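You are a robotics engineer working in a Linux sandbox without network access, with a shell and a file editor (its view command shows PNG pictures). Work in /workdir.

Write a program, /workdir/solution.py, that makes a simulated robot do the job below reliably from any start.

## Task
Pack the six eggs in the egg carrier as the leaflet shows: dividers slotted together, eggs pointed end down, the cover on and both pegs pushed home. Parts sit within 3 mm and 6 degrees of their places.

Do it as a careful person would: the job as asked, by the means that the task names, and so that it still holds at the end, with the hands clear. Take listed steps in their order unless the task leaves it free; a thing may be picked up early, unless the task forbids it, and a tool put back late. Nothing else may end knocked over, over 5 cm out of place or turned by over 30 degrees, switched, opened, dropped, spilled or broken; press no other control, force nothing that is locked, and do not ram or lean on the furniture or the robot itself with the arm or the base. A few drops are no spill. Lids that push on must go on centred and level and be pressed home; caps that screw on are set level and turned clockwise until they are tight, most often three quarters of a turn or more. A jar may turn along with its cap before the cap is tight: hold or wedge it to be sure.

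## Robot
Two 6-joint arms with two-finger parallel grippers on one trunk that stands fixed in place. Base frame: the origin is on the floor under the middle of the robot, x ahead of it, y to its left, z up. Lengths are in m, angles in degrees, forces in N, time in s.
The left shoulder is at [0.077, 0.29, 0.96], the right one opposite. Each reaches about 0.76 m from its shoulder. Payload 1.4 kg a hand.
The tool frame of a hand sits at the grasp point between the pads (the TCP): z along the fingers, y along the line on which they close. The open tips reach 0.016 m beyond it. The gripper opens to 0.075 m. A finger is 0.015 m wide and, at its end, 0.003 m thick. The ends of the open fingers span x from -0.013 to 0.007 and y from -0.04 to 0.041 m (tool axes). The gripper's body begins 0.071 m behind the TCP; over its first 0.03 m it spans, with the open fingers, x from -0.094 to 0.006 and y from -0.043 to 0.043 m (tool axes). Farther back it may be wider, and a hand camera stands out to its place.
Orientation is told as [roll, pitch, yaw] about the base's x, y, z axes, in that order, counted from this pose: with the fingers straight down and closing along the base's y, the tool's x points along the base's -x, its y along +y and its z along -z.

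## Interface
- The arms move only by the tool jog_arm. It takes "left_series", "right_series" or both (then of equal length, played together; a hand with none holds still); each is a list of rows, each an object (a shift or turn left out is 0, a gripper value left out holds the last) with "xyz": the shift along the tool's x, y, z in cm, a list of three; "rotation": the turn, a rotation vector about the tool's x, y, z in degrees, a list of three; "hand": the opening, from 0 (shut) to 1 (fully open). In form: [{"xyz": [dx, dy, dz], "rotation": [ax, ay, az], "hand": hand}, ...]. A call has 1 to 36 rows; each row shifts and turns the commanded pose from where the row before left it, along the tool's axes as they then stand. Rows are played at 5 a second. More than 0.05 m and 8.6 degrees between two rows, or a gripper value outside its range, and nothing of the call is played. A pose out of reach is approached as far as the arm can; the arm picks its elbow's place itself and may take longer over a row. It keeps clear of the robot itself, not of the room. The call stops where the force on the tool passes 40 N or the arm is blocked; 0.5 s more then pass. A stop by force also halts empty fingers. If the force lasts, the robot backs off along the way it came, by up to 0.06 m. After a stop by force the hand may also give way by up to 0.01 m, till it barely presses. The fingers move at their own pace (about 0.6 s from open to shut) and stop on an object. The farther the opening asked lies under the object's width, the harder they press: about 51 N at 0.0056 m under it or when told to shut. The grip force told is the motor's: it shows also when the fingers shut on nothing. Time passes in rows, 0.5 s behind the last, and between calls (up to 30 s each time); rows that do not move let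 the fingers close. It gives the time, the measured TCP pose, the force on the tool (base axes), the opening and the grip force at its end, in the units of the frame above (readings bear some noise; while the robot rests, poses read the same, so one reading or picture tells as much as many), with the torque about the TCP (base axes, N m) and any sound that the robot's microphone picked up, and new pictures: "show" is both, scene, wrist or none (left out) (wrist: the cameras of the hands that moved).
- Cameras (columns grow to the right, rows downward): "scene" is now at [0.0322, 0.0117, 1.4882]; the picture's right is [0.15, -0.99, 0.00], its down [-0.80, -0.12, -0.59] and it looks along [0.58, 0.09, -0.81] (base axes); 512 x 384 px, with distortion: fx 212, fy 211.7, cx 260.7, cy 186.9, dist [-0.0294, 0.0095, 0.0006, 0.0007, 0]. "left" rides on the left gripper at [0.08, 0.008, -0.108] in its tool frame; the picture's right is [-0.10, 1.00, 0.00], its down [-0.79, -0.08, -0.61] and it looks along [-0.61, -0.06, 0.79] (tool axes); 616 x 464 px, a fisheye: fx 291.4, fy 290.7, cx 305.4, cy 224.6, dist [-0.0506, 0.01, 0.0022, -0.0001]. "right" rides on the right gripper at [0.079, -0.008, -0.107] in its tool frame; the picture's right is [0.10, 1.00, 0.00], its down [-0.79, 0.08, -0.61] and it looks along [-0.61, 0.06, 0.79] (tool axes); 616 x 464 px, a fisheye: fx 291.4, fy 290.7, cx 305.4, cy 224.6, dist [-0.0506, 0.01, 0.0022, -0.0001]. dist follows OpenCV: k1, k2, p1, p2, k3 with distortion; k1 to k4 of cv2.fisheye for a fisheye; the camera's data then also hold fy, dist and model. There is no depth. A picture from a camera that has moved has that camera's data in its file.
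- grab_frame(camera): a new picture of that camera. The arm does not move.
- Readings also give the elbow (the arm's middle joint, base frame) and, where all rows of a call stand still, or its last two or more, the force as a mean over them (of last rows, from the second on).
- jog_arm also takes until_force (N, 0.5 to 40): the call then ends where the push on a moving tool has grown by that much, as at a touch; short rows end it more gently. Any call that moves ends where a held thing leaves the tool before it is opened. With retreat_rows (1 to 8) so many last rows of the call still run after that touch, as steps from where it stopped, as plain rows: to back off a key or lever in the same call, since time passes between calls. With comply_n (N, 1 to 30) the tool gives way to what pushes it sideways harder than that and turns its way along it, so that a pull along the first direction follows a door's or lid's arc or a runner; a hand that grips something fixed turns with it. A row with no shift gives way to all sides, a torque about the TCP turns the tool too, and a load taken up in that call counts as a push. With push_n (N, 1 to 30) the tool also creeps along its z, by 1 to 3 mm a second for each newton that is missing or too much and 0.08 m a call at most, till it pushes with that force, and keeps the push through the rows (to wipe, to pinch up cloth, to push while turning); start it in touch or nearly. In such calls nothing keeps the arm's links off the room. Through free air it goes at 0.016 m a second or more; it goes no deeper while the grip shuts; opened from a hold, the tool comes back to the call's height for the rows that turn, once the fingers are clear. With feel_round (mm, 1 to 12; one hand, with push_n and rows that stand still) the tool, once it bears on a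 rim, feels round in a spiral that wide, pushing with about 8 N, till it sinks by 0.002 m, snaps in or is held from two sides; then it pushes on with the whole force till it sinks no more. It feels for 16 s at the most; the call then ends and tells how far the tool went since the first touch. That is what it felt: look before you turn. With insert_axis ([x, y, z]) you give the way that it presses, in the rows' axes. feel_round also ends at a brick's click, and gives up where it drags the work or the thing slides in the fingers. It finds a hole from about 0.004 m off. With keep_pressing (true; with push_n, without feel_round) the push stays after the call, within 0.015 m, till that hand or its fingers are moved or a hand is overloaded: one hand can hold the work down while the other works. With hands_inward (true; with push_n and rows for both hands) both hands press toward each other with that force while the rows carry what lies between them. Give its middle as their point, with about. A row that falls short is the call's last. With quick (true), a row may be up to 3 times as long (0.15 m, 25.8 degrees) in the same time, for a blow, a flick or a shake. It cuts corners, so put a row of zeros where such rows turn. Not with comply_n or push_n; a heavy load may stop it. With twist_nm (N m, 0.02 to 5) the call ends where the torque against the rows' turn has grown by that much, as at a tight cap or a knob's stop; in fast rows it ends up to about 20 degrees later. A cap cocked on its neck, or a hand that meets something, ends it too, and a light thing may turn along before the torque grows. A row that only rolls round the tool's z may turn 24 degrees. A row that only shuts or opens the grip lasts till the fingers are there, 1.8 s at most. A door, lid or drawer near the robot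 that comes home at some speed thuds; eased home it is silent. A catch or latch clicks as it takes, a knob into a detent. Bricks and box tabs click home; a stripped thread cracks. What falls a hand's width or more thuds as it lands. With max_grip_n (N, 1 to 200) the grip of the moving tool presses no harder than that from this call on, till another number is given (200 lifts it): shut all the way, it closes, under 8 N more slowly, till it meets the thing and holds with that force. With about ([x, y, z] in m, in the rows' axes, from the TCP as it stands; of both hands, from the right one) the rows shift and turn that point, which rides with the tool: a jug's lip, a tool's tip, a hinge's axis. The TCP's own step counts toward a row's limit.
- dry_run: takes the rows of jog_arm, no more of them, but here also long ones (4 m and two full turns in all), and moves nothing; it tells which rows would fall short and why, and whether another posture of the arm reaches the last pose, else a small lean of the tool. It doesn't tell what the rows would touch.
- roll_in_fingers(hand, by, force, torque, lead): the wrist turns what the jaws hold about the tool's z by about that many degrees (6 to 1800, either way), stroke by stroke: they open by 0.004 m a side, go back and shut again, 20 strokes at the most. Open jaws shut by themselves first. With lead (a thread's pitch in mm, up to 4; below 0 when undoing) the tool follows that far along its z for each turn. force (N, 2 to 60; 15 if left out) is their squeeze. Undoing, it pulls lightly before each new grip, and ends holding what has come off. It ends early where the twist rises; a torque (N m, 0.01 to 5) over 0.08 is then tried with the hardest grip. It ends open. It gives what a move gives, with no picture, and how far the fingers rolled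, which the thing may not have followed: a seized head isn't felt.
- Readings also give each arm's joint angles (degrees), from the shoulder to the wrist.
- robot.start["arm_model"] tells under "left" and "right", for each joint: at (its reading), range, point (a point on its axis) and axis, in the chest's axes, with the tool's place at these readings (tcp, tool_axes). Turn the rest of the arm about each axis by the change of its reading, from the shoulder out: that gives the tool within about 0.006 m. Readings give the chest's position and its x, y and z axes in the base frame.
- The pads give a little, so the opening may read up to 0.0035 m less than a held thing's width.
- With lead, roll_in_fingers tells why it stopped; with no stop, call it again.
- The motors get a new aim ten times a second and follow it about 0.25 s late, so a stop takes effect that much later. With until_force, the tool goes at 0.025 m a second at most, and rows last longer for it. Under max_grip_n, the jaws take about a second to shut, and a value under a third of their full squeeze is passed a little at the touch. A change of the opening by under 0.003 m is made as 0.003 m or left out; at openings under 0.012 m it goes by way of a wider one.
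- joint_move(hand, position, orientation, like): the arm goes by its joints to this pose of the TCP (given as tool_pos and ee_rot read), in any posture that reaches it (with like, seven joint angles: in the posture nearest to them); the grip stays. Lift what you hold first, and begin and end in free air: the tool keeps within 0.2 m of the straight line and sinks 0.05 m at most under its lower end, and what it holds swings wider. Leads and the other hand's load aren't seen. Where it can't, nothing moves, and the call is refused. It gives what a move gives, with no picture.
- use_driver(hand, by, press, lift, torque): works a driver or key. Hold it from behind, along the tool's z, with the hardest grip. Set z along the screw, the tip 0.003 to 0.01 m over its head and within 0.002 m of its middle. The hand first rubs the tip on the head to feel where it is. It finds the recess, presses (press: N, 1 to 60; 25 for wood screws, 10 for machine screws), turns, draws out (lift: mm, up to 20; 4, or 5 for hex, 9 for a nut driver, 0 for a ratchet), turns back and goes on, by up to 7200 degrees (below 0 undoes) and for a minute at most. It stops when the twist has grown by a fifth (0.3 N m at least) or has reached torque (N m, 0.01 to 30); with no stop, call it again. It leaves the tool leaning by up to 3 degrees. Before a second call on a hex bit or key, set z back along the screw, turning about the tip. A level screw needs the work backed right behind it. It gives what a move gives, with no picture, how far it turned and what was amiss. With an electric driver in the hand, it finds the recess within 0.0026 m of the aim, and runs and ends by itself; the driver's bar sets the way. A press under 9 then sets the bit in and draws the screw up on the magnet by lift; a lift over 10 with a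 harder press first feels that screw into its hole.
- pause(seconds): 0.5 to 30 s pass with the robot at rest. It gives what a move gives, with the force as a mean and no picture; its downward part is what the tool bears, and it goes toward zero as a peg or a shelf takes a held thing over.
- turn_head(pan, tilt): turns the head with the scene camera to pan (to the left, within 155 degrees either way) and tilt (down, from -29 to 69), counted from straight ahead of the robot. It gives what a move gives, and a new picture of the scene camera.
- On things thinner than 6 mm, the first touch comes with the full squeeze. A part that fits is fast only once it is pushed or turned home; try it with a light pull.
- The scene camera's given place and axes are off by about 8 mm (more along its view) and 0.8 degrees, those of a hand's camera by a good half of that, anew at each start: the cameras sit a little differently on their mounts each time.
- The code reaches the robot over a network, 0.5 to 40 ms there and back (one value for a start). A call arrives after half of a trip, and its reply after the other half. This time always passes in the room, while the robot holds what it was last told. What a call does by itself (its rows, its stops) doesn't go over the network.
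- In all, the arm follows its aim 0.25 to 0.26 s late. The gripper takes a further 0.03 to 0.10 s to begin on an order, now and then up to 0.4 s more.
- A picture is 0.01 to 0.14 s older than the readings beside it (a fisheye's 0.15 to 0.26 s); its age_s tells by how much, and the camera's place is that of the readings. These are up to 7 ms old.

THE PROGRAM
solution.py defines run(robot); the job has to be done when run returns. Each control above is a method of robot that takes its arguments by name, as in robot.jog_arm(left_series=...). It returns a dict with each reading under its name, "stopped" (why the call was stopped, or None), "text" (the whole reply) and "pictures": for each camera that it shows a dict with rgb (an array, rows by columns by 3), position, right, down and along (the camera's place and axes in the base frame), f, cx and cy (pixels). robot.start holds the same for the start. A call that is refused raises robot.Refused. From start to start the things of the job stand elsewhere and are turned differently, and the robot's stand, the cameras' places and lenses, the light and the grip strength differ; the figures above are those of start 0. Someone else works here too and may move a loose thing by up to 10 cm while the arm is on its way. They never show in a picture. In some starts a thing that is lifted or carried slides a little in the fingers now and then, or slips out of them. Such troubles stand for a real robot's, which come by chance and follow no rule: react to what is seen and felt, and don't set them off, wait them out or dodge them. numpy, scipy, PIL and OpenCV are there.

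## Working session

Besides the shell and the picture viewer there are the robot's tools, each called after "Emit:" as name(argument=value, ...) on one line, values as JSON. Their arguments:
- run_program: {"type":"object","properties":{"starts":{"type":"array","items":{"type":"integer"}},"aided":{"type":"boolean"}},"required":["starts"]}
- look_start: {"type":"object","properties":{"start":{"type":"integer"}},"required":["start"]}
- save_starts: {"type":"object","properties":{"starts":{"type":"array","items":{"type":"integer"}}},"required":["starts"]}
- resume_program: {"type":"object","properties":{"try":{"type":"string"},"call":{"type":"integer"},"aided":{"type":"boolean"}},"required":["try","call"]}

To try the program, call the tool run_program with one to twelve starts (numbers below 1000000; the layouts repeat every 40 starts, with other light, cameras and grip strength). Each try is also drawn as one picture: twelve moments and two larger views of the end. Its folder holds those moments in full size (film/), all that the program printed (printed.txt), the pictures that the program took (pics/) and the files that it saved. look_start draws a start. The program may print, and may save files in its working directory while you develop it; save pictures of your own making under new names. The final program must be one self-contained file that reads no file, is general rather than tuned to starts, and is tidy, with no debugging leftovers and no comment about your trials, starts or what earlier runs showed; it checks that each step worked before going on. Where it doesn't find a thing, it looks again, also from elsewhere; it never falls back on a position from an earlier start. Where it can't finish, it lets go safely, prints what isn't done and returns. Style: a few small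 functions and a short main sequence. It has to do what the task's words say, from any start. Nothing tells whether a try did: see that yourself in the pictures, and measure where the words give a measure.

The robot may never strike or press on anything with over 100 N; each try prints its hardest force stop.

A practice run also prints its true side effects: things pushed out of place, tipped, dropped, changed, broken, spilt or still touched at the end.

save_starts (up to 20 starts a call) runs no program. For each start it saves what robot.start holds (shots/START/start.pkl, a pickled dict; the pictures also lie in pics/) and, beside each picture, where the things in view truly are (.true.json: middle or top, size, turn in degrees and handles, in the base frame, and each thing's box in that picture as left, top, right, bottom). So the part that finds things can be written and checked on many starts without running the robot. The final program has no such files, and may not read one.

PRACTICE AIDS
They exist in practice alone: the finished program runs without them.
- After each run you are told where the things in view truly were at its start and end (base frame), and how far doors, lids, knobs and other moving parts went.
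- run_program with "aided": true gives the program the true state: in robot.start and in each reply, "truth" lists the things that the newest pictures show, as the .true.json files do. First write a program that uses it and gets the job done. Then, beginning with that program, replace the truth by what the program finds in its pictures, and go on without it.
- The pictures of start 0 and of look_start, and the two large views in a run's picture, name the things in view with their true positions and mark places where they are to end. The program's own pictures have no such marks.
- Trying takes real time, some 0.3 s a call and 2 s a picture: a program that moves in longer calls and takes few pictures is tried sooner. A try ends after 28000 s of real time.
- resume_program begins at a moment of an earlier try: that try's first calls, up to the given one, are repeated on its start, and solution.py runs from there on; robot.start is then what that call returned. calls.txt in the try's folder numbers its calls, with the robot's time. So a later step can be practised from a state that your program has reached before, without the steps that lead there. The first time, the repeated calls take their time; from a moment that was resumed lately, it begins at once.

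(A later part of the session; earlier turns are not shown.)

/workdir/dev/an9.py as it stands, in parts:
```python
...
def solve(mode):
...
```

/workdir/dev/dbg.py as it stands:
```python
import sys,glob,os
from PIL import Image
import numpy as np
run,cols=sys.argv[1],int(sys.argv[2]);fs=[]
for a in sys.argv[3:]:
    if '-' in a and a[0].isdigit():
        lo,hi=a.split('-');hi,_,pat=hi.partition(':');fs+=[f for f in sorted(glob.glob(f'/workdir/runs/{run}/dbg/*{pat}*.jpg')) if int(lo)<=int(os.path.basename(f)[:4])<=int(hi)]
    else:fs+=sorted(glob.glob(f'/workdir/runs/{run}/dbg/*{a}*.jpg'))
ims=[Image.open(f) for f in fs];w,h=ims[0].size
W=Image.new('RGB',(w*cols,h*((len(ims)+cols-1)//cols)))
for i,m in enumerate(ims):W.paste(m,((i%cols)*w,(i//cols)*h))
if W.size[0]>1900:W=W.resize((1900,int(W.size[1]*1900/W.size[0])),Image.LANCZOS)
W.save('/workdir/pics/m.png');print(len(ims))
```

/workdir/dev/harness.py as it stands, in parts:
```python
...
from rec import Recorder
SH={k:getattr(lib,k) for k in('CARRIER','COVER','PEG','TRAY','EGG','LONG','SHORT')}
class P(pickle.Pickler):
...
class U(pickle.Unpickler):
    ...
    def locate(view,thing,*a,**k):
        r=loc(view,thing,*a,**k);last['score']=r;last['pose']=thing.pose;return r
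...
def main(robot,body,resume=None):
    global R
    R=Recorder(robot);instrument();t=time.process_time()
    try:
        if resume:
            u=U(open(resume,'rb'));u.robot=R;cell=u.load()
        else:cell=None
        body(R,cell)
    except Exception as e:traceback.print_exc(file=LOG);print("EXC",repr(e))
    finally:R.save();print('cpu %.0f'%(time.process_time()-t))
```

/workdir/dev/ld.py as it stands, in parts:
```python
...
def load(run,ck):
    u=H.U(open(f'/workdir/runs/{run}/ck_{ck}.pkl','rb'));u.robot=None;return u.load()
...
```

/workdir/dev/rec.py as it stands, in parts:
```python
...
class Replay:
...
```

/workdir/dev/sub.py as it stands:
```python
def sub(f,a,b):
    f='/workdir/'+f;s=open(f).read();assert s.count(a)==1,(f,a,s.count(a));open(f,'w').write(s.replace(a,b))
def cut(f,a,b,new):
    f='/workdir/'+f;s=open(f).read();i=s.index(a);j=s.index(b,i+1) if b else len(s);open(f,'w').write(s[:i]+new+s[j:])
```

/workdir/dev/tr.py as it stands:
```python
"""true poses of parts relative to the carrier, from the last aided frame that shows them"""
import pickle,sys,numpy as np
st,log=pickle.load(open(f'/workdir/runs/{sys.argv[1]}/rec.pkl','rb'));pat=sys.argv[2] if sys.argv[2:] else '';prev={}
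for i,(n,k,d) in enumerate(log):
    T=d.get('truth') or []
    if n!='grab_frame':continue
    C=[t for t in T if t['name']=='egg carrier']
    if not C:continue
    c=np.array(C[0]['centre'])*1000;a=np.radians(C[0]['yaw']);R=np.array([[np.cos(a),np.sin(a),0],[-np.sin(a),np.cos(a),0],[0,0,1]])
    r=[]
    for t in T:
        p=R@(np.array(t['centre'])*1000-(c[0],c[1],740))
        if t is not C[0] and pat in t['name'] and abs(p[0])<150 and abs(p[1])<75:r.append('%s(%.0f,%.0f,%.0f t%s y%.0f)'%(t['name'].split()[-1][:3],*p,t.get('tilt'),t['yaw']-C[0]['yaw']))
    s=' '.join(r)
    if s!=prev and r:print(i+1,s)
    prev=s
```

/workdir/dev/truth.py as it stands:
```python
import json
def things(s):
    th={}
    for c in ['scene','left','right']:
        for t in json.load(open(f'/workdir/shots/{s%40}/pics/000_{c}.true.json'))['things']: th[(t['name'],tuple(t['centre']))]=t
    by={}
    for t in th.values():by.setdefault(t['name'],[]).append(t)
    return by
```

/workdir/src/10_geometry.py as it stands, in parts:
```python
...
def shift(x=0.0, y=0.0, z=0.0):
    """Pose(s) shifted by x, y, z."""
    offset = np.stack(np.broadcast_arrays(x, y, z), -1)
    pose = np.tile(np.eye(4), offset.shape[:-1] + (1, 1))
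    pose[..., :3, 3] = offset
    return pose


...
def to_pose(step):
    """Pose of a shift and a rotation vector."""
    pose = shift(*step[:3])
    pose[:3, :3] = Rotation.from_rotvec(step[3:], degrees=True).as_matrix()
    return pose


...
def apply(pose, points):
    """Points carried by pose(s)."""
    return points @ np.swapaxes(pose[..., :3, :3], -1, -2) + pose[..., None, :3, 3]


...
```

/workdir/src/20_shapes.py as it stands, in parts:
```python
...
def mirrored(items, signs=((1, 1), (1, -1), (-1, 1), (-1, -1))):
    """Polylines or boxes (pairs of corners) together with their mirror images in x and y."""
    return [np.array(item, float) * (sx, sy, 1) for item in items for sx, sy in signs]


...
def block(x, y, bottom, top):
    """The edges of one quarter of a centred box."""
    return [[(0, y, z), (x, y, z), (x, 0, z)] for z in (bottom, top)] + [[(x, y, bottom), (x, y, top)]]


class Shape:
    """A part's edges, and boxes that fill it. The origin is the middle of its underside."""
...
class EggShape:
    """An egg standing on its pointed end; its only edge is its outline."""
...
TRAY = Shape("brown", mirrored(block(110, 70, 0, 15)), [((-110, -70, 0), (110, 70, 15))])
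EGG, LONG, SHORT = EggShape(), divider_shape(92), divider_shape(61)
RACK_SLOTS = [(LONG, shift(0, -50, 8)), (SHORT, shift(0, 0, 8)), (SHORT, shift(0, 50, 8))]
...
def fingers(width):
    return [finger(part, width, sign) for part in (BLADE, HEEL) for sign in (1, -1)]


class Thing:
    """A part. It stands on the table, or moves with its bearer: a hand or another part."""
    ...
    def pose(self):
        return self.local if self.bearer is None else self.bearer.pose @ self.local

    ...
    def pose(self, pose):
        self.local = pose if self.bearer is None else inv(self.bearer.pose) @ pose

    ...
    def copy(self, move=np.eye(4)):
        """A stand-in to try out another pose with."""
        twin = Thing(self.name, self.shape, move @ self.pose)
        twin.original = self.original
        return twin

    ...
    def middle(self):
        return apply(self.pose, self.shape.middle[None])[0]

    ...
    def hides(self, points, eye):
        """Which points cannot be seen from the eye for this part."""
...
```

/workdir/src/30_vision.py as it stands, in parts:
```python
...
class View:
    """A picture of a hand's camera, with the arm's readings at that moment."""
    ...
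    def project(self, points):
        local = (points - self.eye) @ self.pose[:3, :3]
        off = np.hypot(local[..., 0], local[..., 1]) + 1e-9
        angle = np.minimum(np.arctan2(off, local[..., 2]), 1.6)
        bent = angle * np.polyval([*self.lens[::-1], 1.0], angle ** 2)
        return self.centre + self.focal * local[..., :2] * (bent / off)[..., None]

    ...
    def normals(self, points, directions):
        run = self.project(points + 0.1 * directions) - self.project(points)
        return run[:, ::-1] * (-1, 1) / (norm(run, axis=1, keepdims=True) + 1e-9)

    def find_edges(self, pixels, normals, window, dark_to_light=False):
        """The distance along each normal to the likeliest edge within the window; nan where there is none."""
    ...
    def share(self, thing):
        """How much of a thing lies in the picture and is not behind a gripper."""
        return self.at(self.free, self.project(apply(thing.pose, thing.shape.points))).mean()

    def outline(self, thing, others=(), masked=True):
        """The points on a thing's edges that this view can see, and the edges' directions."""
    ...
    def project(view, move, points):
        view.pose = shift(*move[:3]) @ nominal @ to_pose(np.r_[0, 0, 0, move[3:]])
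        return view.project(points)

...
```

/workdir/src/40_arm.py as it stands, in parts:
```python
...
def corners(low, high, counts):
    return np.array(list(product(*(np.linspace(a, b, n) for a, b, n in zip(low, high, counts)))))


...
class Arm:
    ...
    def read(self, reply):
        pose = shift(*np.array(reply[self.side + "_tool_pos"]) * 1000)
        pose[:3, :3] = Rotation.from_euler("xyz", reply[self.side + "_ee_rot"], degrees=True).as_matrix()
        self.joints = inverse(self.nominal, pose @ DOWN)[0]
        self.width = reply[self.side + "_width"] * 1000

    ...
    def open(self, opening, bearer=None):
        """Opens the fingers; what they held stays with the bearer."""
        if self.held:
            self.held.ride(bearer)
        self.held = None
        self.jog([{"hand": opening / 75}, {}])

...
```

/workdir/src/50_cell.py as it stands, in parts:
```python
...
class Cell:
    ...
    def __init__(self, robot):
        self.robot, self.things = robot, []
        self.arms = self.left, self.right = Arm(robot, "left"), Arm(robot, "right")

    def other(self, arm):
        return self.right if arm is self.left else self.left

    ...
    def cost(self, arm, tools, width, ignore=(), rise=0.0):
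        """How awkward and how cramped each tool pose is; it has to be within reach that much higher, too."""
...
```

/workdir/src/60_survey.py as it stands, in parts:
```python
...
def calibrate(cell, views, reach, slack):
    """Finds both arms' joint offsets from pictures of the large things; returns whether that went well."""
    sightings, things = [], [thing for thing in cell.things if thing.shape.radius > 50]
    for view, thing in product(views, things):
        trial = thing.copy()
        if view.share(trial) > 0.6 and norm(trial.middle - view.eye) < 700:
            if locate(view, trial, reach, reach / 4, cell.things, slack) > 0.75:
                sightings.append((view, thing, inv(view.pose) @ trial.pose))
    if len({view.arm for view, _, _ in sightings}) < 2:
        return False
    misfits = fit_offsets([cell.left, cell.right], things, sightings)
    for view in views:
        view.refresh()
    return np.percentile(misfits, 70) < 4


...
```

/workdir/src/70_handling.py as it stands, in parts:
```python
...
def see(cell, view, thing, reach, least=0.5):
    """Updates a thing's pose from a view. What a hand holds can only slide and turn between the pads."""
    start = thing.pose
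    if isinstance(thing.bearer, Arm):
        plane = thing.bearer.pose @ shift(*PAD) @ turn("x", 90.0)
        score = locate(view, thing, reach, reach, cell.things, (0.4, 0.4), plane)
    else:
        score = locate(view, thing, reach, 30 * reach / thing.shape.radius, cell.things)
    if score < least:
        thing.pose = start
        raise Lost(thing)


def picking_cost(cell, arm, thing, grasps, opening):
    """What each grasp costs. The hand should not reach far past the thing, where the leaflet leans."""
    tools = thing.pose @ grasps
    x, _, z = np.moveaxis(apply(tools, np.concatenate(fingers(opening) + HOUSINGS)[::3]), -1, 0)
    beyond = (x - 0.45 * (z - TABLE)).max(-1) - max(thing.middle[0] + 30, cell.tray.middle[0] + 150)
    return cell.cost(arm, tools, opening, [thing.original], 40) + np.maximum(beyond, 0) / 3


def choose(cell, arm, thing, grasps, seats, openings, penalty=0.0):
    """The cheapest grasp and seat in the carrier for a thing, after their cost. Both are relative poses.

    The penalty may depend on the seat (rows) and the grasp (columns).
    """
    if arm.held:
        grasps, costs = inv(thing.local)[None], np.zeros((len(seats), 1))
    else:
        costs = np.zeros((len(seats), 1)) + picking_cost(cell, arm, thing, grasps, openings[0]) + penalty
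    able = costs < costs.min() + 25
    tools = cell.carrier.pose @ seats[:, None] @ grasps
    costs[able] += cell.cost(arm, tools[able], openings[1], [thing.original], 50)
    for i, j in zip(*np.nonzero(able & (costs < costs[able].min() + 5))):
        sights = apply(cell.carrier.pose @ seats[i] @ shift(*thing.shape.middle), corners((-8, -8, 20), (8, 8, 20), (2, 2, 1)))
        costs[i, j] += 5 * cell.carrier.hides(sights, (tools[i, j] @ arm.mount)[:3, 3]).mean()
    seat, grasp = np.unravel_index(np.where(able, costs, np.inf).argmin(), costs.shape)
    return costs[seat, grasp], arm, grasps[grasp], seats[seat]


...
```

View /workdir/pics/m.png

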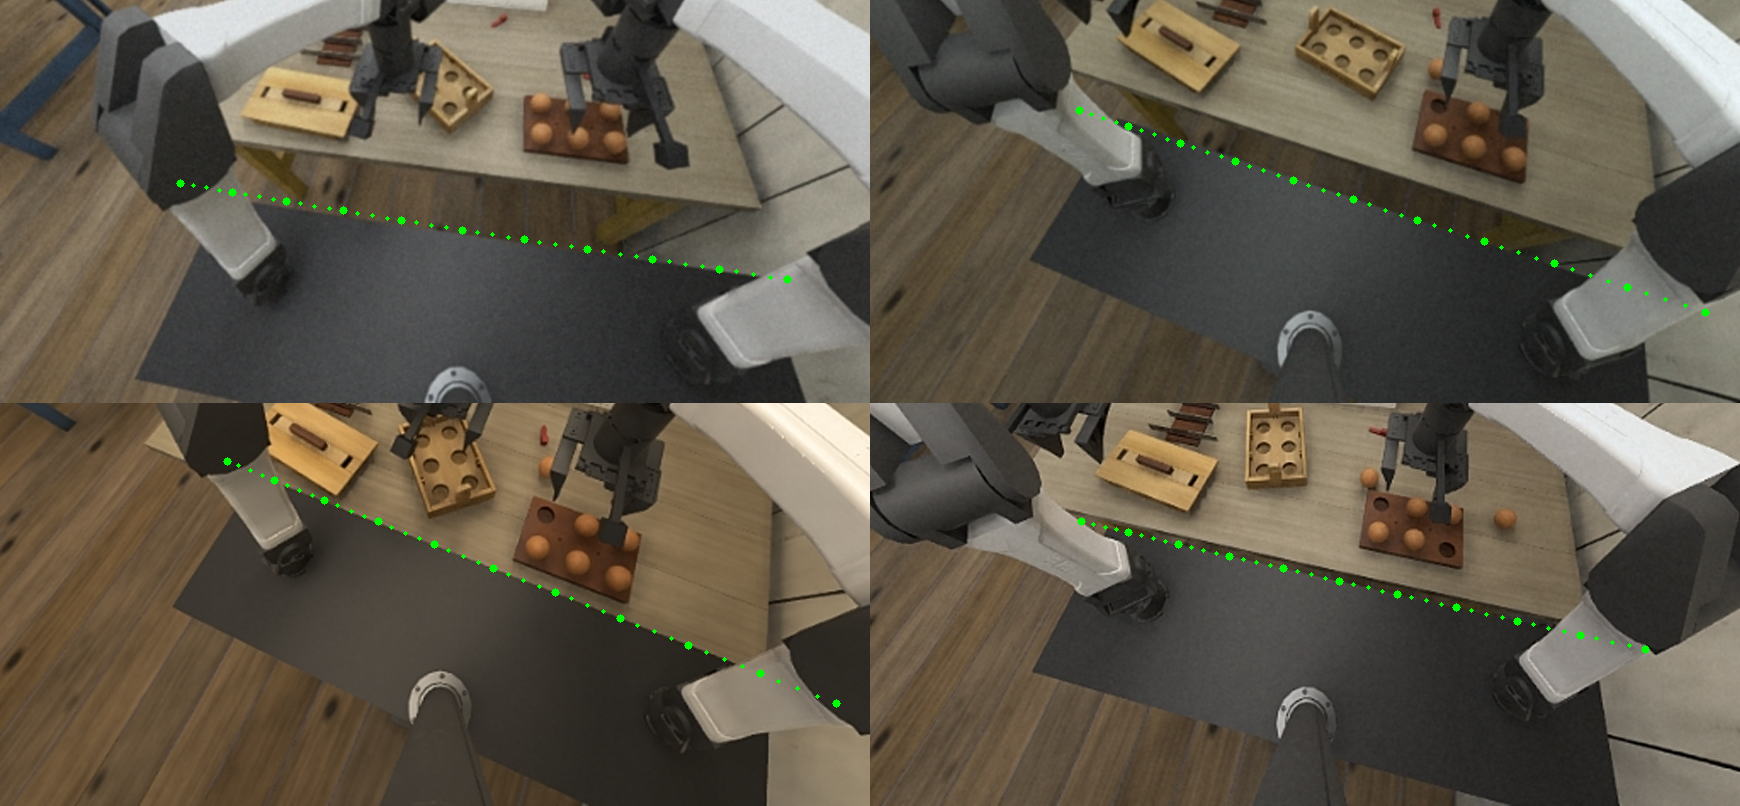

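```bash
cd /workdir && cat dev/t7.py && PYTHONPATH=dev python3 - <<'E'
from sub import *
sub('src/20_shapes.py','''EGG, LONG, SHORT = EggShape()''','''DECK = Shape("dark", mirrored(block(163, 400, 700, 864)), [((-163, -400, 700), (163, 400, 864))])
EGG, LONG, SHORT = EggShape()''')
sub('src/50_cell.py','''        self.robot, self.things = robot, []
''','''        self.robot, self.deck = robot, Thing("deck", DECK, np.eye(4))
        self.things = [self.deck]
''')
sub('src/60_survey.py','''[thing for thing in cell.things if thing.shape.radius > 50]''','''[thing for thing in cell.things if 50 < thing.shape.radius < 200]''')
sub('src/70_handling.py','''        score = locate(view, thing, reach, reach, cell.things, (0.4, 0.4), plane)''','''        score = locate(view, thing, reach, 0 if thing.shape is EGG else reach, cell.things, (0.4, 0.4), plane)''')
cut('src/70_handling.py','def picking_cost','def choose','''def hidden(blocker, thing, pose, eye):
    """How much of a thing at a pose lies behind the blocker."""
    sights = apply(pose @ shift(*thing.shape.middle), corners((-10, -10, -10), (10, 10, 20), (2, 2, 2)))
    return blocker.hides(sights, eye).mean()


def picking_cost(cell, arm, thing, grasps, opening):
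    """What each grasp costs. The hand should not reach far past the thing, where the leaflet leans."""
    tools = thing.pose @ grasps
    x, _, z = np.moveaxis(apply(tools, np.concatenate(fingers(opening) + HOUSINGS)[::3]), -1, 0)
    beyond = (x - 0.45 * (z - TABLE)).max(-1) - max(thing.middle[0] + 30, cell.tray.middle[0] + 150)
    unseen = np.array([hidden(cell.deck, thing, thing.pose, eye) for eye in (tools @ arm.mount)[:, :3, 3]])
    return cell.cost(arm, tools, opening, [thing.original], 40) + np.maximum(beyond, 0) / 3 + 40 * unseen


''')
cut('src/70_handling.py','        sights = apply(cell.carrier.pose','    seat, grasp = np.unravel','''        costs[i, j] += 5 * hidden(cell.carrier, thing, cell.carrier.pose @ seats[i], (tools[i, j] @ arm.mount)[:3, 3])
''')
sub('dev/harness.py',"""('CARRIER','COVER','PEG','TRAY','EGG','LONG','SHORT')""","""('CARRIER','COVER','PEG','TRAY','EGG','LONG','SHORT','DECK')""")
sub('dev/harness.py',"""cell=u.load()
""","""cell=u.load()
            if not hasattr(cell,'deck'):cell.deck=Thing('deck',DECK,np.eye(4));cell.things.append(cell.deck)
""")
E
```

```text
from t5 import *
st=pickle.load(open('/workdir/shots/0/start.pkl','rb'))
def fake_cell(s):
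    cell=Cell(Fake(st));cell.things=true_things(s);cell.carrier,cell.cover,cell.rack,cell.tray=cell.things[:4]
    for a,y in((cell.left,420),(cell.right,-320)):a.joints=inverse(a.root,flat(260,y,0,250)@aimed(0,10))[0]
    return cell
if __name__=='__main__':
 for s in range(40):
    cell=fake_cell(s);t=time.time()
    try:arm,g,w,P=plan_drag(cell)
    except Failed as e:print(s,e);continue
    o=CARRIER.points[CARRIER.points[:,2]<45]+(0,0,5);gp=cell.distance(apply(P,o),[cell.carrier]).min(1)
    print(s,len(cell.things),arm.side,w,'pitch %.0f'%np.degrees(np.arccos(-g[2,2])),P[0,:2,3],'%.0f'%heading(P[0]),P[-1,:2,3],'%.0f'%heading(P[-1]),'gap0 %.0f min %.0f'%(gp[0],gp.min()),'strain %.1f'%arm.strain(P@g).max(),'hand %.0f'%cell.gap(arm,P@g,w+26,[cell.carrier]).min(),'%.1fs'%(time.time()-t))
```

Emit:
resume_program(try="013_start22", call=411, aided=true)

```text
start 22: the program ran to its end; ended at 1030 s after 733 calls; force stops 0; side effects: none; picture: runs/016_start22/film.png
truly, at the start (base frame, m): egg carrier middle [0.358, 0.151, 0.791], turned -139.0 degrees; long divider middle [0.41, 0.44, 0.76], turned -90.0 degrees; short divider middle [0.46, 0.44, 0.76], turned -90.0 degrees; short divider middle [0.51, 0.44, 0.76], turned -90.0 degrees; brown egg middle [0.247, -0.075, 0.774], turned -90.0 degrees; brown egg middle [0.419, -0.053, 0.768], turned 170.0 degrees; brown egg middle [0.247, -0.15, 0.774], turned -90.0 degrees; brown egg middle [0.322, -0.15, 0.774], turned -90.0 degrees; brown egg middle [0.247, -0.225, 0.774], turned -90.0 degrees; brown egg middle [0.322, -0.225, 0.774], turned -90.0 degrees; carrier cover middle [0.293, 0.431, 0.768], turned 80.0 degrees; locking peg middle [0.505, -0.024, 0.75], turned -166.0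 degrees; locking peg middle [0.411, -0.219, 0.75], turned 103.0 degrees; leaflet middle [0.708, 0.038, 0.873], turned -84.0 degrees
truly, at the end (base frame, m): egg carrier middle [0.329, 0.086, 0.791], turned -90.0 degrees; carrier cover middle [0.328, 0.087, 0.812], turned -90.0 degrees; locking peg middle [0.505, -0.024, 0.75], turned -166.0 degrees; locking peg middle [0.33, -0.041, 0.828], turned -89.0 degrees; leaflet middle [0.708, 0.038, 0.873], turned -84.0 degrees
EXC Lost('the carrier is not where it was')
cpu 22
```

```bash
cd /workdir && grep -v "slide\|see \|CHEAPEST\|  File\|~~\|\^^" runs/016_start22/log.txt | awk '/egg 2 of/{p=1} p' | cut -c1-150 | grep -v "=> egg.*grip" | head -90; python3 dev/tr.py 016_start22 egg | awk 'NR%4==0' | cut -c1-200 | tail -5
```

```text
  89  ##### egg 2 of 6
  89  TAKE egg
  90    travel l [260.0 420.0 990.0] q [ 27.  -5. 108.  72.  -5. -27.]
  91    travel r [249.3 -165.9 834.2] q [ 33.  -5. 144.  29.  20.  68.]
 109    shut r 41.8
 112  PUT
 113    travel r [295.0 148.9 843.1] q [ 64.  46.  71.  39.  -6. -13.]
 165    => egg [61.5 31.0 7.1] ypr [-142.5 -0.2 0.4] F [-0.5 0.8 -0.7]
 165  APPROVE egg
 165  CHECKPOINT 7
 165  ##### egg 3 of 6
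 165  TAKE egg
 166    travel r [309.9 -144.2 834.6] q [ 38.   8. 131.  29. -20. -63.]
 190    shut r 42.0
 193  PUT
 195    travel r [360.8 90.0 844.6] q [51. 51. 61. 60. 21. 79.]
 244    => egg [-0.4 -32.2 8.4] ypr [67.8 -0.3 -0.4] F [-0.7 -0.4 -1.1]
 244  APPROVE egg
 244  CHECKPOINT 8
 244  ##### egg 4 of 6
 244  TAKE egg
 245    travel r [260.0 -320.0 990.0] q [ -4. -18. 117.  68.   1.   7.]
 246    travel l [415.1 -42.6 827.4] q [-42.  48.  73.  42.  -6. -15.]
 282    shut l 42.1
 285  PUT
 286    travel l [292.6 95.0 845.4] q [-39.  10. 127.  26.  -5. -11.]
 334    => egg [0.5 31.0 7.6] ypr [-82.1 -0.5 0.6] F [-0.3 -0.6 -1.0]
 334  APPROVE egg
 334  CHECKPOINT 9
 334  ##### egg 5 of 6
 334  TAKE egg
 335    travel l [260.0 420.0 990.0] q [ 28.  -5. 108.  73.  -5. -27.]
 336    travel r [243.2 -220.7 836.7] q [ 23. -10. 146.  39. -12. -88.]
 355    shut r 42.2
 358  PUT
 360    travel r [361.2 24.8 844.7] q [49. 40. 80. 48.  7. 42.]
 406    => egg [-62.5 -31.3 7.6] ypr [67.5 0.0 -0.3] F [0.8 -0.2 0.6]
 406  APPROVE egg
 406  CHECKPOINT 10
 406  ##### egg 6 of 6
 406  TAKE egg
 408    travel r [314.5 -216.5 833.8] q [ 24.   4. 134.  35. -22. -80.]
 432    shut r 41.6
 435  PUT
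 436    travel r [294.5 31.8 845.6] q [  59.   35.   87.   59.  -21. -102.]
 488    => egg [-62.0 30.9 6.5] ypr [-75.1 -0.1 -0.4] F [0.0 -0.5 0.1]
 488  APPROVE egg
 488  CHECKPOINT 11
 488  ##### the cover
 488  TAKE cover
 489    travel r [260.0 -320.0 990.0] q [ -4. -18. 117.  68.  -0.   6.]
 490    travel l [293.3 433.2 844.0] q [ 35.  16. 119.  48.  -1.  45.]
 510    shut l 17.7
 516  PUT
 518    travel l [327.5 91.6 918.9] q [-42.  25.  89.  69.  -1. -47.]
 519    travel r [226.4 -53.9 996.3] q [ 59. -31. 136.  22.  -2.   1.]
 522    => cover [-0.4 0.7 121.2] ypr [-178.9 0.3 -0.2] grip [-3.2 0.4 53.7] F [0.6 -0.5 -0.7]
 529    => cover [-0.2 1.3 108.9] ypr [179.7 0.0 -0.2] grip [-3.3 0.4 53.8] F [0.3 -0.6 -1.6]
 545    => cover [0.0 1.3 83.1] ypr [179.9 0.2 -0.1] grip [-3.3 0.4 53.8] F [-0.6 -1.2 -2.4]
 552    => cover [-0.5 0.5 77.4] ypr [179.9 -0.3 -0.0] grip [-3.3 0.4 53.8] F [-0.7 0.7 -0.8]
 564    => cover [-0.7 -0.0 65.7] ypr [180.0 0.1 -0.3] grip [-3.3 0.4 53.8] F [-0.6 -0.5 -2.7]
 579    => cover [0.3 1.7 44.7] ypr [-179.8 -0.2 0.4] grip [-3.0 -0.0 53.8] F [1.3 -0.7 4.2]
 591    => cover [0.6 1.5 44.0] ypr [-179.8 -0.0 0.3] F [-0.7 0.6 -0.6]
 591  APPROVE cover
 591  CHECKPOINT 12
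 591  ##### peg 1 of 2
 591  TAKE peg
 592    travel l [260.0 420.0 990.0] q [ 28.  -5. 107.  72.  -5. -28.]
 593    travel r [404.9 -192.2 807.8] q [ 22.  28. 108.  43. -22. -97.]
 618    shut r 13.4
 622  PUT
 624    travel r [329.9 -66.4 868.6] q [ 40.  15. 112.  35.  16.  50.]
 626    => peg [-136.0 -1.7 106.0] ypr [-1.2 -1.1 0.2] grip [-14.6 0.1 31.0] F [1.1 0.2 -0.4]
 638    => peg [-133.9 -0.3 90.1] ypr [0.4 0.1 0.0] grip [-14.7 0.2 30.9] F [-0.1 0.1 0.1]
 649    => peg [-132.7 0.1 78.5] ypr [-0.0 -0.3 0.1] grip [-14.7 0.3 31.0] F [0.1 -0.2 0.1]
 655    => peg [-120.8 -0.2 78.3] ypr [-0.1 0.2 0.1] grip [-14.7 0.4 31.1] F [0.1 -0.6 0.1]
 666    => peg [-110.1 0.3 78.0] ypr [-0.1 -0.0 -0.0] grip [-14.7 0.4 31.1] F [2.0 1.0 -0.7]
 677    => peg [-114.1 -0.5 77.0] ypr [2.1 0.0 0.0] F [0.3 0.2 -0.3]
 677  PUSH_PEG_HOME peg
 677    TAKE carrier
 678      travel r [327.5 -14.3 893.1] q [ 44.  34.  80.  63.   0. -41.]
 724      shut r 9.7
 733    FAILED in take : the carrier is not where it was
Traceback (most recent call last):
lib.Lost: the carrier is not where it was
221 egg(-61,31,34 t1 y76) egg(-62,-31,34 t0 y-52) egg(2,32,46 t0 y157)
297 egg(-61,31,34 t1 y76) egg(-1,-33,76 t1 y267) egg(-62,-31,34 t0 y-52) egg(1,31,34 t1 y157)
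362 egg(-61,31,34 t1 y76) egg(0,-31,34 t1 y267) egg(-62,-31,34 t0 y-52) egg(1,31,34 t1 y157) egg(69,34,94 t2 y156)
406 egg(-61,31,34 t1 y76) egg(0,-31,34 t1 y267) egg(-62,-31,34 t0 y-53) egg(1,31,34 t1 y157) egg(63,31,34 t1 y158)
477 egg(-61,31,34 t1 y76) egg(0,-31,34 t1 y267) egg(-62,-31,34 t0 y-53) egg(1,31,34 t1 y157) egg(63,31,34 t1 y158) egg(62,-31,34 t1 y14)
```

```bash
cd /workdir && awk '/peg 1 of/{p=1} p' runs/016_start22/log.txt | grep -v "  File\|~~\|\^^"| cut -c1-150 | head -70; python3 dev/tr.py 016_start22 peg; python3 dev/tr.py 016_start22 cover
```

```text
 591  ##### peg 1 of 2
 591  CHEAPEST peg
 591  TAKE peg
 592    travel l [260.0 420.0 990.0] q [ 28.  -5. 107.  72.  -5. -28.]
 593    travel r [404.9 -192.2 807.8] q [ 22.  28. 108.  43. -22. -97.]
 595    see r peg 0.82 moved [-2.1 -0.4 -0.0 -0.0 0.1 -0.1]
 602    slide r 7 calls way [-1.2 -7.5 -29.2] err [0.3 -0.1 -0.0 0.2 -0.1 -0.0] lead [-1.4 -2.0 -2.5]
 604    see r peg 0.82 moved [-0.5 -0.1 -0.2 0.1 0.1 0.3]
 615    slide r 11 calls way [0.1 -4.2 -21.4] err [0.1 0.0 -0.2 0.0 -0.1 -0.1] lead [0.2 -0.9 1.0]
 617    see r peg 0.84 moved [0.1 -0.3 -0.4 -0.2 0.2 0.0]
 618    shut r 13.4
 622  slide r 4 calls way [-1.0 4.6 24.1] err [-1.4 -0.9 -0.5 -0.1 0.4 0.1] lead [0.3 0.9 2.4]
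 622  CHEAPEST peg
 622  PUT
 624    travel r [329.9 -66.4 868.6] q [ 40.  15. 112.  35.  16.  50.]
 626      see r carrier 0.86 moved [-1.8 3.7 -1.7 0.4 0.1 0.6]
 626      see r peg 0.80 moved [-0.0 3.2 -1.5 1.8 -0.0 0.0]
 626    => peg [-136.0 -1.7 106.0] ypr [-1.2 -1.1 0.2] grip [-14.6 0.1 31.0] F [1.1 0.2 -0.4]
 636    slide r 10 calls way [-1.6 1.4 -15.5] err [0.3 0.8 0.2 0.1 -0.1 0.4] lead [-0.8 -0.8 -0.9]
 638      see r carrier 0.89 moved [0.6 -0.3 0.5 0.2 -0.1 -0.1]
 638    => peg [-133.9 -0.3 90.1] ypr [0.4 0.1 0.0] grip [-14.7 0.2 30.9] F [-0.1 0.1 0.1]
 647    slide r 9 calls way [-0.7 0.9 -10.9] err [-0.3 0.6 -0.9 0.1 0.0 -0.0] lead [-1.1 -0.5 0.1]
 649      see r carrier 0.77 moved [-0.0 0.0 -0.6 -0.2 -0.1 -0.0]
 649    => peg [-132.7 0.1 78.5] ypr [-0.0 -0.3 0.1] grip [-14.7 0.3 31.0] F [0.1 -0.2 0.1]
 653    slide r 4 calls way [-0.0 11.8 0.8] err [-0.1 0.1 -0.3 0.0 0.1 -0.1] lead [-0.2 0.6 -0.2]
 655      see r carrier 0.84 moved [-0.4 -0.0 0.7 0.1 0.1 -0.0]
 655    => peg [-120.8 -0.2 78.3] ypr [-0.1 0.2 0.1] grip [-14.7 0.4 31.1] F [0.1 -0.6 0.1]
 664    slide r 9 calls way [-0.3 9.7 0.4] err [0.0 0.8 -0.3 -0.0 -0.2 -0.1] lead [-0.2 1.2 1.9]
 666      see r carrier 0.84 moved [0.6 -0.2 0.2 -0.1 -0.1 -0.0]
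 666    => peg [-110.1 0.3 78.0] ypr [-0.1 -0.0 -0.0] grip [-14.7 0.4 31.1] F [2.0 1.0 -0.7]
 675    slide r 7 calls way [0.0 0.0 45.0] err [-1.5 -0.7 -1.7 -0.2 0.2 0.1] lead [-0.3 0.7 2.8]
 677      see r carrier 0.83 moved [0.1 -0.2 -0.1 -0.0 -0.1 0.0]
 677      see r peg 0.71 moved [0.5 -3.4 -0.6 0.0 -0.0 2.2]
 677    => peg [-114.1 -0.5 77.0] ypr [2.1 0.0 0.0] F [0.3 0.2 -0.3]
 677  PUSH_PEG_HOME peg
 677    CHEAPEST peg
 677    TAKE carrier
 678      travel r [327.5 -14.3 893.1] q [ 44.  34.  80.  63.   0. -41.]
 680      see r carrier 0.83 moved [1.8 -0.7 -3.3 0.7 -0.6 0.4]
 688      slide r 8 calls way [0.5 -3.0 -34.0] err [-0.4 0.0 -1.7 0.1 0.0 0.1] lead [0.6 -1.3 -0.7]
 690      see r carrier 0.67 moved [3.4 -0.7 -1.5 0.1 -0.5 0.2]
 701      slide r 11 calls way [3.0 -0.7 -22.0] err [-1.0 -1.3 13.0 -0.4 0.3 0.1] lead [6.1 3.9 -12.0]
 703      see r carrier 0.49 moved [0.0 -0.6 6.6 0.6 -0.5 -0.6]
 711      slide r 8 calls way [-0.5 -0.6 -7.5] err [0.5 0.6 8.4 -0.1 -0.1 -0.0] lead [3.2 2.8 -12.0]
 713      see r carrier 0.47 moved [-0.6 0.6 3.1 -0.1 -0.5 -0.3]
 721      slide r 8 calls way [-2.4 0.2 -5.1] err [0.8 0.3 5.6 0.2 -0.4 -0.1] lead [-3.2 1.8 -12.0]
 723      see r carrier 0.46 moved [-3.8 1.2 0.9 0.1 0.8 -1.5]
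 724      shut r 9.7
 733      slide r 7 calls way [0.0 0.0 45.0] err [0.5 -0.3 -0.6 0.0 0.0 0.1] lead [0.2 -0.1 3.0]
 733    FAILED in take : the carrier is not where it was
Traceback (most recent call last):
lib.Lost: the carrier is not where it was
626 peg(140,2,117 t1 y-2)
638 peg(138,1,102 t2 y0)
649 peg(137,-0,90 t1 y0)
655 peg(125,-0,90 t2 y0)
666 peg(114,0,90 t1 y0)
677 peg(115,-0,88 t0 y2)
703 peg(118,-0,87 t6 y3)
713 peg(119,1,87 t7 y3)
723 peg(119,-0,87 t7 y2)
521 cov(2,-3,149 t0 y1)
528 cov(2,-3,137 t0 y-1)
544 cov(1,-3,111 t0 y0)
551 cov(1,-2,105 t0 y0)
563 cov(-0,-1,93 t0 y0)
578 cov(-1,-1,72 t0 y0)
703 cov(1,-1,79 t4 y0)
```

```bash
cd /workdir && python3 dev/dbg.py 016_start22 3 0617 0626_r_peg 0666 0677_r_peg 0680 0690 0703
```

```text
7
```

View /workdir/pics/m.png

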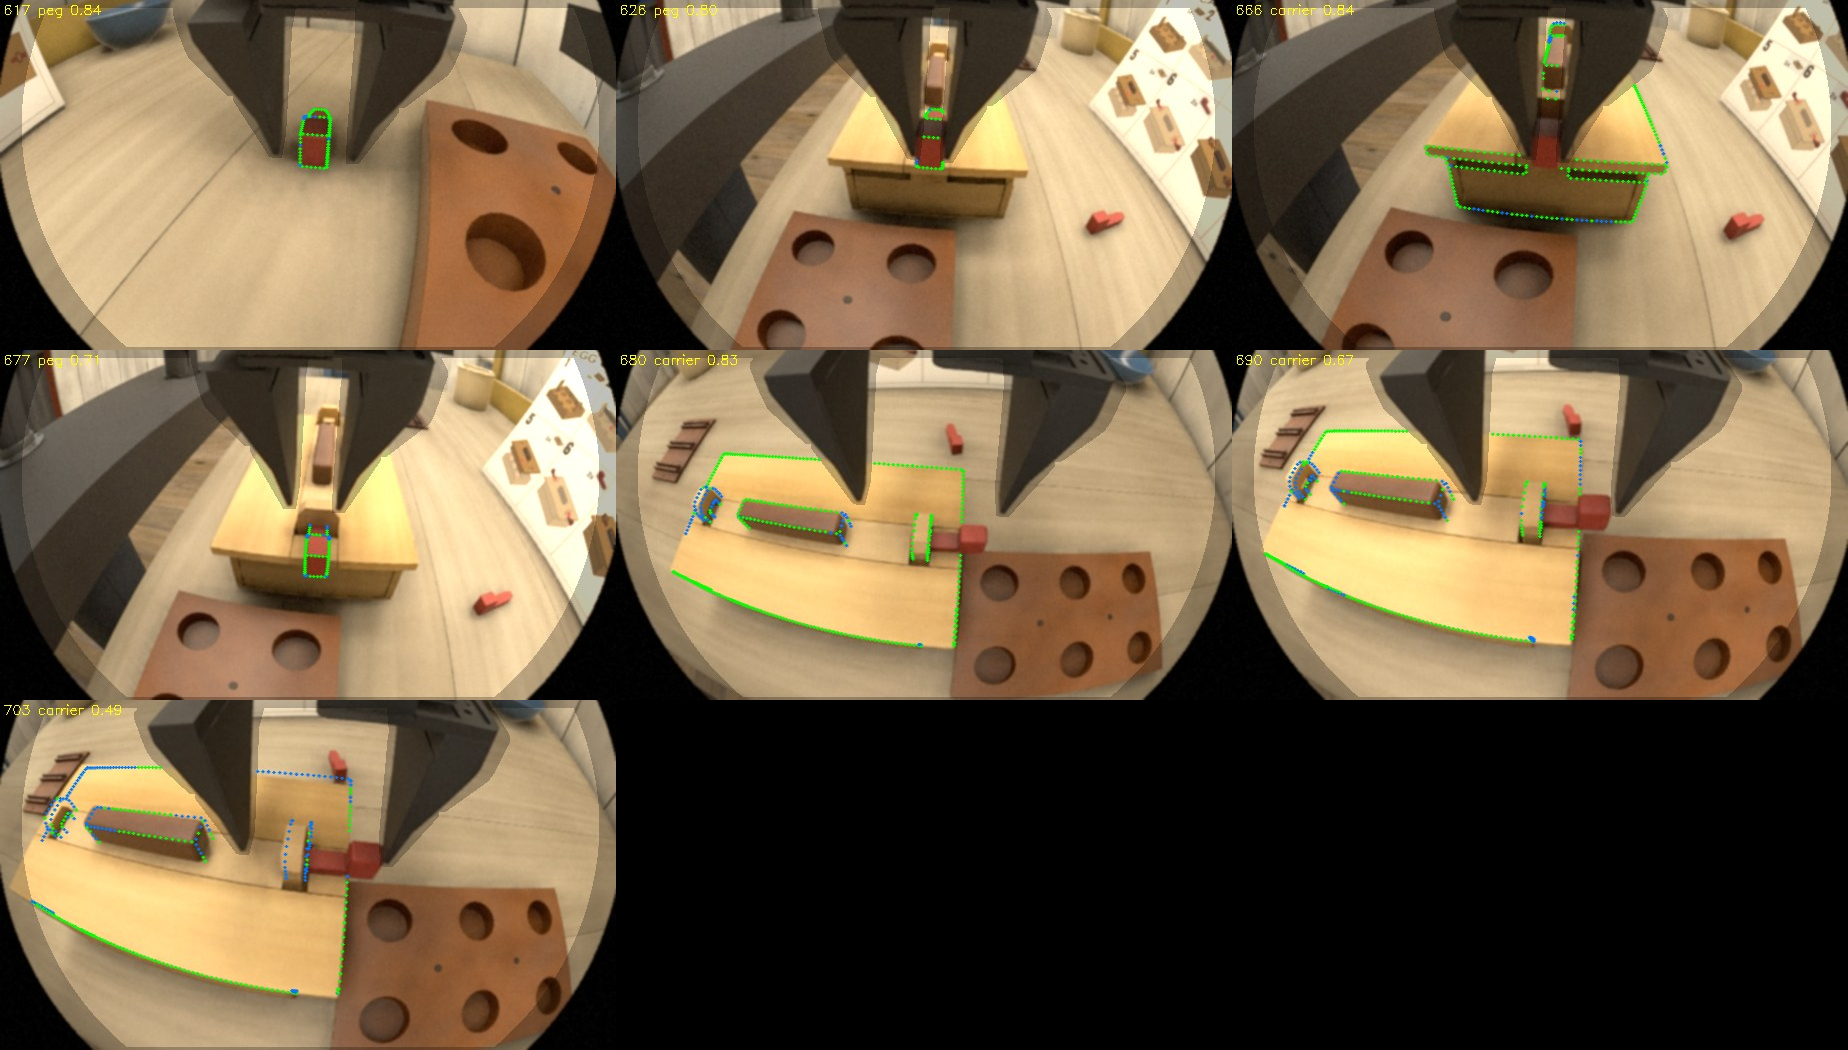

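```bash
cd /workdir && cat > dev/ld.py <<'E'
from lib import *
import harness as H
def load(run,ck):
    u=H.U(open(f'/workdir/runs/{run}/ck_{ck}.pkl','rb'));u.robot=None;return u.load()
def views(run,cell,want=None):
    r=Replay(f'/workdir/runs/{run}');V={};k=len(r.files)-sum(len(d['pictures']) for n,kw,d in r.log)
    for i,(n,kw,d) in enumerate(r.log):
        if 'left_width' in d:cell.left.read(d);cell.right.read(d)
        for c,p in d['pictures'].items():
            if want is None or i+1 in want:
                p=dict(p,rgb=np.array(Image.open(r.files[k]).convert('RGB')));a=getattr(cell,c);V[i+1]=View(a,p,cell.other(a));V[i+1].truth=d.get('truth')
            k+=1
    return V
E
cat > dev/ba.py <<'E'
from ld import *
def bundle(items,lens=(1,1,1,1),show=True):
    """items: (view, thing, others). Linear bundle adjustment of poses + lens (f, cx, cy, k1)."""
    tot=np.zeros(4)
    for it in range(5):
        A=np.zeros((4,4));b=np.zeros(4);res=[]
        for v,t,o in items:
            fit([v],{t:(t.pose,np.array([5,5,5,2,2,2.]))},o)
            P,D=v.outline(t,o);uv=v.project(P);N=v.normals(P,D);e=v.find_edges(uv,N,3);g=np.isfinite(e);P,uv,N,e=P[g],uv[g],N[g],e[g]
            J=[((v.project(apply(t.pose@to_pose(np.eye(6)[k]*.01)@inv(t.pose),P))-uv)*N).sum(1)*100 for k in range(6)]
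            r=uv-v.centre;th=norm(r,axis=1)/291
            L=np.array([(r*N).sum(1)*.01,N[:,0],N[:,1],(r*N).sum(1)*th**2*.01]).T*lens;J=np.array(J).T
            w=1/(1+(e/.8)**2);Hh=np.linalg.solve((J.T*w)@J+1e-3*np.eye(6),(J.T*w));Lr=L-J@(Hh@L);er=e-J@(Hh@e)
            A+=(Lr.T*w)@Lr;b+=(Lr.T*w)@er;res.append(np.mean(np.abs(e)<.7))
        x=np.linalg.solve(A+1e-6*np.eye(4),b)*1.5;tot+=x
        if show:print('inl %.3f'%np.mean(res),'f%% cx cy k1%%',tot,'sd',np.sqrt(np.diag(inv(A+1e-6*np.eye(4))))*.5)
        for v in {v for v,_,_ in items}:v.focal=v.focal*(1+x[0]/100);v.centre=v.centre+x[1:3];v.lens=[v.lens[0]+x[3]/100,*v.lens[1:]]
if __name__=='__main__':
  for side in('left','right'):
    cell=load('016_start22',6);V=views('016_start22',cell,range(0,488));items=[]
    for n,v in V.items():
        if v.arm.side==side and v.share(cell.carrier)>.5 and norm(v.eye-cell.carrier.middle)<230:
            t=cell.carrier.copy();o=[x for x in cell.things if x.bearer is cell.carrier and x.name=='divider']
            s=locate(v,t,8,2,o)
            if s>.55:items.append((v,t,o))
    print(side,len(items),items[0][0].focal,items[0][0].centre,items[0][0].lens);bundle(items)
E
cd dev && python3 ba.py
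```

```text
left 5 [291.4 290.7] [305.4 224.6] [-0.05  0.01  0.   -0.  ]
inl 0.663 f%% cx cy k1%% [ 0.15 -2.81 -2.46 -0.35] sd [0.09 0.35 0.34 0.05]
inl 0.695 f%% cx cy k1%% [ 0.27 -3.83 -3.67 -0.49] sd [0.08 0.34 0.33 0.05]
inl 0.715 f%% cx cy k1%% [ 0.32 -4.25 -4.08 -0.52] sd [0.08 0.34 0.33 0.05]
inl 0.719 f%% cx cy k1%% [ 0.33 -4.39 -4.16 -0.52] sd [0.08 0.34 0.33 0.05]
inl 0.724 f%% cx cy k1%% [ 0.34 -4.48 -4.18 -0.53] sd [0.08 0.34 0.33 0.05]
right 1 [291.4 290.7] [305.4 224.6] [-0.05  0.01  0.   -0.  ]
inl 0.614 f%% cx cy k1%% [0.46 0.92 5.39 0.68] sd [0.16 1.88 1.63 0.24]
inl 0.564 f%% cx cy k1%% [ 1.17 -0.97  6.26  0.42] sd [0.16 1.92 1.98 0.28]
inl 0.664 f%% cx cy k1%% [0.85 0.66 8.2  0.75] sd [0.16 2.   1.76 0.25]
inl 0.640 f%% cx cy k1%% [0.77 3.99 7.25 1.13] sd [0.16 2.   1.75 0.26]
inl 0.657 f%% cx cy k1%% [0.58 9.42 4.76 1.73] sd [0.16 1.95 1.75 0.27]
```

```bash
cd /workdir && python3 - <<'E'
import pickle
for s in (0,1,2,7,22,31,37):
    st=pickle.load(open(f'/workdir/shots/{s}/start.pkl','rb'))
    print(s,[(c,p['f'],p['fy'],p['cx'],p['cy'],p['dist']) for c,p in st['pictures'].items() if c!='scene'])
E
ls runs; cat dev/t5.py dev/truth.py
```

```text
0 [('right', 291.4, 290.7, 305.4, 224.6, array([-0.0506,  0.01  ,  0.0022, -0.0001])), ('left', 291.4, 290.7, 305.4, 224.6, array([-0.0506,  0.01  ,  0.0022, -0.0001]))]
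1 [('right', 291.4, 290.7, 305.4, 224.6, array([-0.0506,  0.01  ,  0.0022, -0.0001])), ('left', 291.4, 290.7, 305.4, 224.6, array([-0.0506,  0.01  ,  0.0022, -0.0001]))]
2 [('right', 291.4, 290.7, 305.4, 224.6, array([-0.0506,  0.01  ,  0.0022, -0.0001])), ('left', 291.4, 290.7, 305.4, 224.6, array([-0.0506,  0.01  ,  0.0022, -0.0001]))]
7 [('right', 291.4, 290.7, 305.4, 224.6, array([-0.0506,  0.01  ,  0.0022, -0.0001])), ('left', 291.4, 290.7, 305.4, 224.6, array([-0.0506,  0.01  ,  0.0022, -0.0001]))]
22 [('right', 291.4, 290.7, 305.4, 224.6, array([-0.0506,  0.01  ,  0.0022, -0.0001])), ('left', 291.4, 290.7, 305.4, 224.6, array([-0.0506,  0.01  ,  0.0022, -0.0001]))]
31 [('right', 291.4, 290.7, 305.4, 224.6, array([-0.0506,  0.01  ,  0.0022, -0.0001])), ('left', 291.4, 290.7, 305.4, 224.6, array([-0.0506,  0.01  ,  0.0022, -0.0001]))]
37 [('right', 291.4, 290.7, 305.4, 224.6, array([-0.0506,  0.01  ,  0.0022, -0.0001])), ('left', 291.4, 290.7, 305.4, 224.6, array([-0.0506,  0.01  ,  0.0022, -0.0001]))]
002_start1
004_start14
005_start22
006_start27
007_start2
008_start0
008_start14
008_start16
008_start21
008_start34
008_start38
009_start3
009_start9
010_start0
010_start22
011_start22
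012_start0
012_start22
012_start37
013_start22
013_start37
014_start22
015_start22
016_start22
from lib import *
def calib(s):
    cell,V=prep(f'/workdir/runs/008_start{s}');t=truth(s)['egg carrier'][0];C=flat(*np.array(t['centre'][:2])*1000,t['yaw']);S=[]
    for v in V:
        c=Thing('c',CARRIER,C)
        if v.at(v.free,v.project(apply(C,CARRIER.points))).mean()<.55:continue
        if locate(v,c,50,12,slack=(10,3))>.75:S.append((v,inv(v.pose)@c.pose))
    P,m=fit_offsets([cell.left,cell.right],S)
    for v in V:v.refresh()
    print(s,between(C,P),m.round(1))
    return cell,V,P,C
def true_things(s):
    T=truth(s);mm=lambda t:np.array(t['centre'][:2])*1000;L=mm(T['long divider'][0]);x0,y0=L-(163,515)
    out=[Thing('carrier',CARRIER,flat(*mm(T['egg carrier'][0]),T['egg carrier'][0]['yaw'])),Thing('cover',COVER,flat(*mm(T['carrier cover'][0]),T['carrier cover'][0]['yaw'])),
      Thing('rack',rack_shape((0,1,2)),flat(L[0]+50,L[1],-90)),Thing('tray',TRAY,flat(x0+37.5,y0-75,90))]
    out+=[Thing('egg',EGG,flat(*mm(t),0,t['foot_top_z'][0]*1000-740)) for t in T['brown egg']]+[Thing('peg',PEG,flat(*mm(t),t['yaw']+180)) for t in T['locking peg']]
    return out
if __name__=='__main__':
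  ims=[]
  for s in(0,14,16):
    cell,V,P,C=calib(s);T=true_things(s)
    for v in(V[0],V[1],V[4],V[7]):
        r=[]
        for t in T:
            g=t.pose
            if v.at(v.free,v.project(apply(g,t.shape.points))).mean()<.5:continue
            a=locate(v,t,15,5,T,(2.5,.7));r.append('%s %.2f'%(t.name,a)+str(between(g,t.pose)[:3].round().astype(int)))
        print('  ',*r);ims.append(draw(v,T,T,sc=1.0))
        T=true_things(s)
  sheet(ims,3)
import json
def things(s):
    th={}
    for c in ['scene','left','right']:
        for t in json.load(open(f'/workdir/shots/{s%40}/pics/000_{c}.true.json'))['things']: th[(t['name'],tuple(t['centre']))]=t
    by={}
    for t in th.values():by.setdefault(t['name'],[]).append(t)
    return by
```

```bash
cd /workdir/dev && cat > ba2.py <<'E'
from ba import *
import sys
for run in sys.argv[1:]:
  cell=load(run,1);lg=open(f'/workdir/runs/{run}/log.txt').read();n=int([l for l in lg.split('\n') if 'CHECKPOINT 1' in l][0].split()[0])
  V=views(run,cell,range(0,n+60))
  for side in('left','right'):
    items=[]
    for k,v in V.items():
      for t0 in cell.things:
        if v.arm.side==side and t0.shape.radius>50 and t0.name in('carrier','cover','tray') and v.share(t0)>.6 and norm(v.eye-t0.middle)<480:
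            t=t0.copy();s=locate(v,t,8,2,cell.things)
            if s>.7:items.append((v,t,cell.things))
    print(run,side,len(items),end=' ')
    import io,contextlib
    b=io.StringIO()
    with contextlib.redirect_stdout(b):bundle(items)
    L=b.getvalue().split('\n');print(L[0][:9],L[-2])
E
python3 ba2.py 012_start0 012_start22 012_start37 013_start37
```

```text
Traceback (most recent call last):
  File "/workdir/dev/ba2.py", line 4, in <module>
    cell=load(run,1);lg=open(f'/workdir/runs/{run}/log.txt').read();n=int([l for l in lg.split('\n') if 'CHECKPOINT 1' in l][0].split()[0])
  File "/workdir/dev/ld.py", line 4, in load
    u=H.U(open(f'/workdir/runs/{run}/ck_{ck}.pkl','rb'));u.robot=None;return u.load()
          ~~~~^^^^^^^^^^^^^^^^^^^^^^^^^^^^^^^^^^^^^^^^^
FileNotFoundError: [Errno 2] No such file or directory: '/workdir/runs/012_start0/ck_1.pkl'
```

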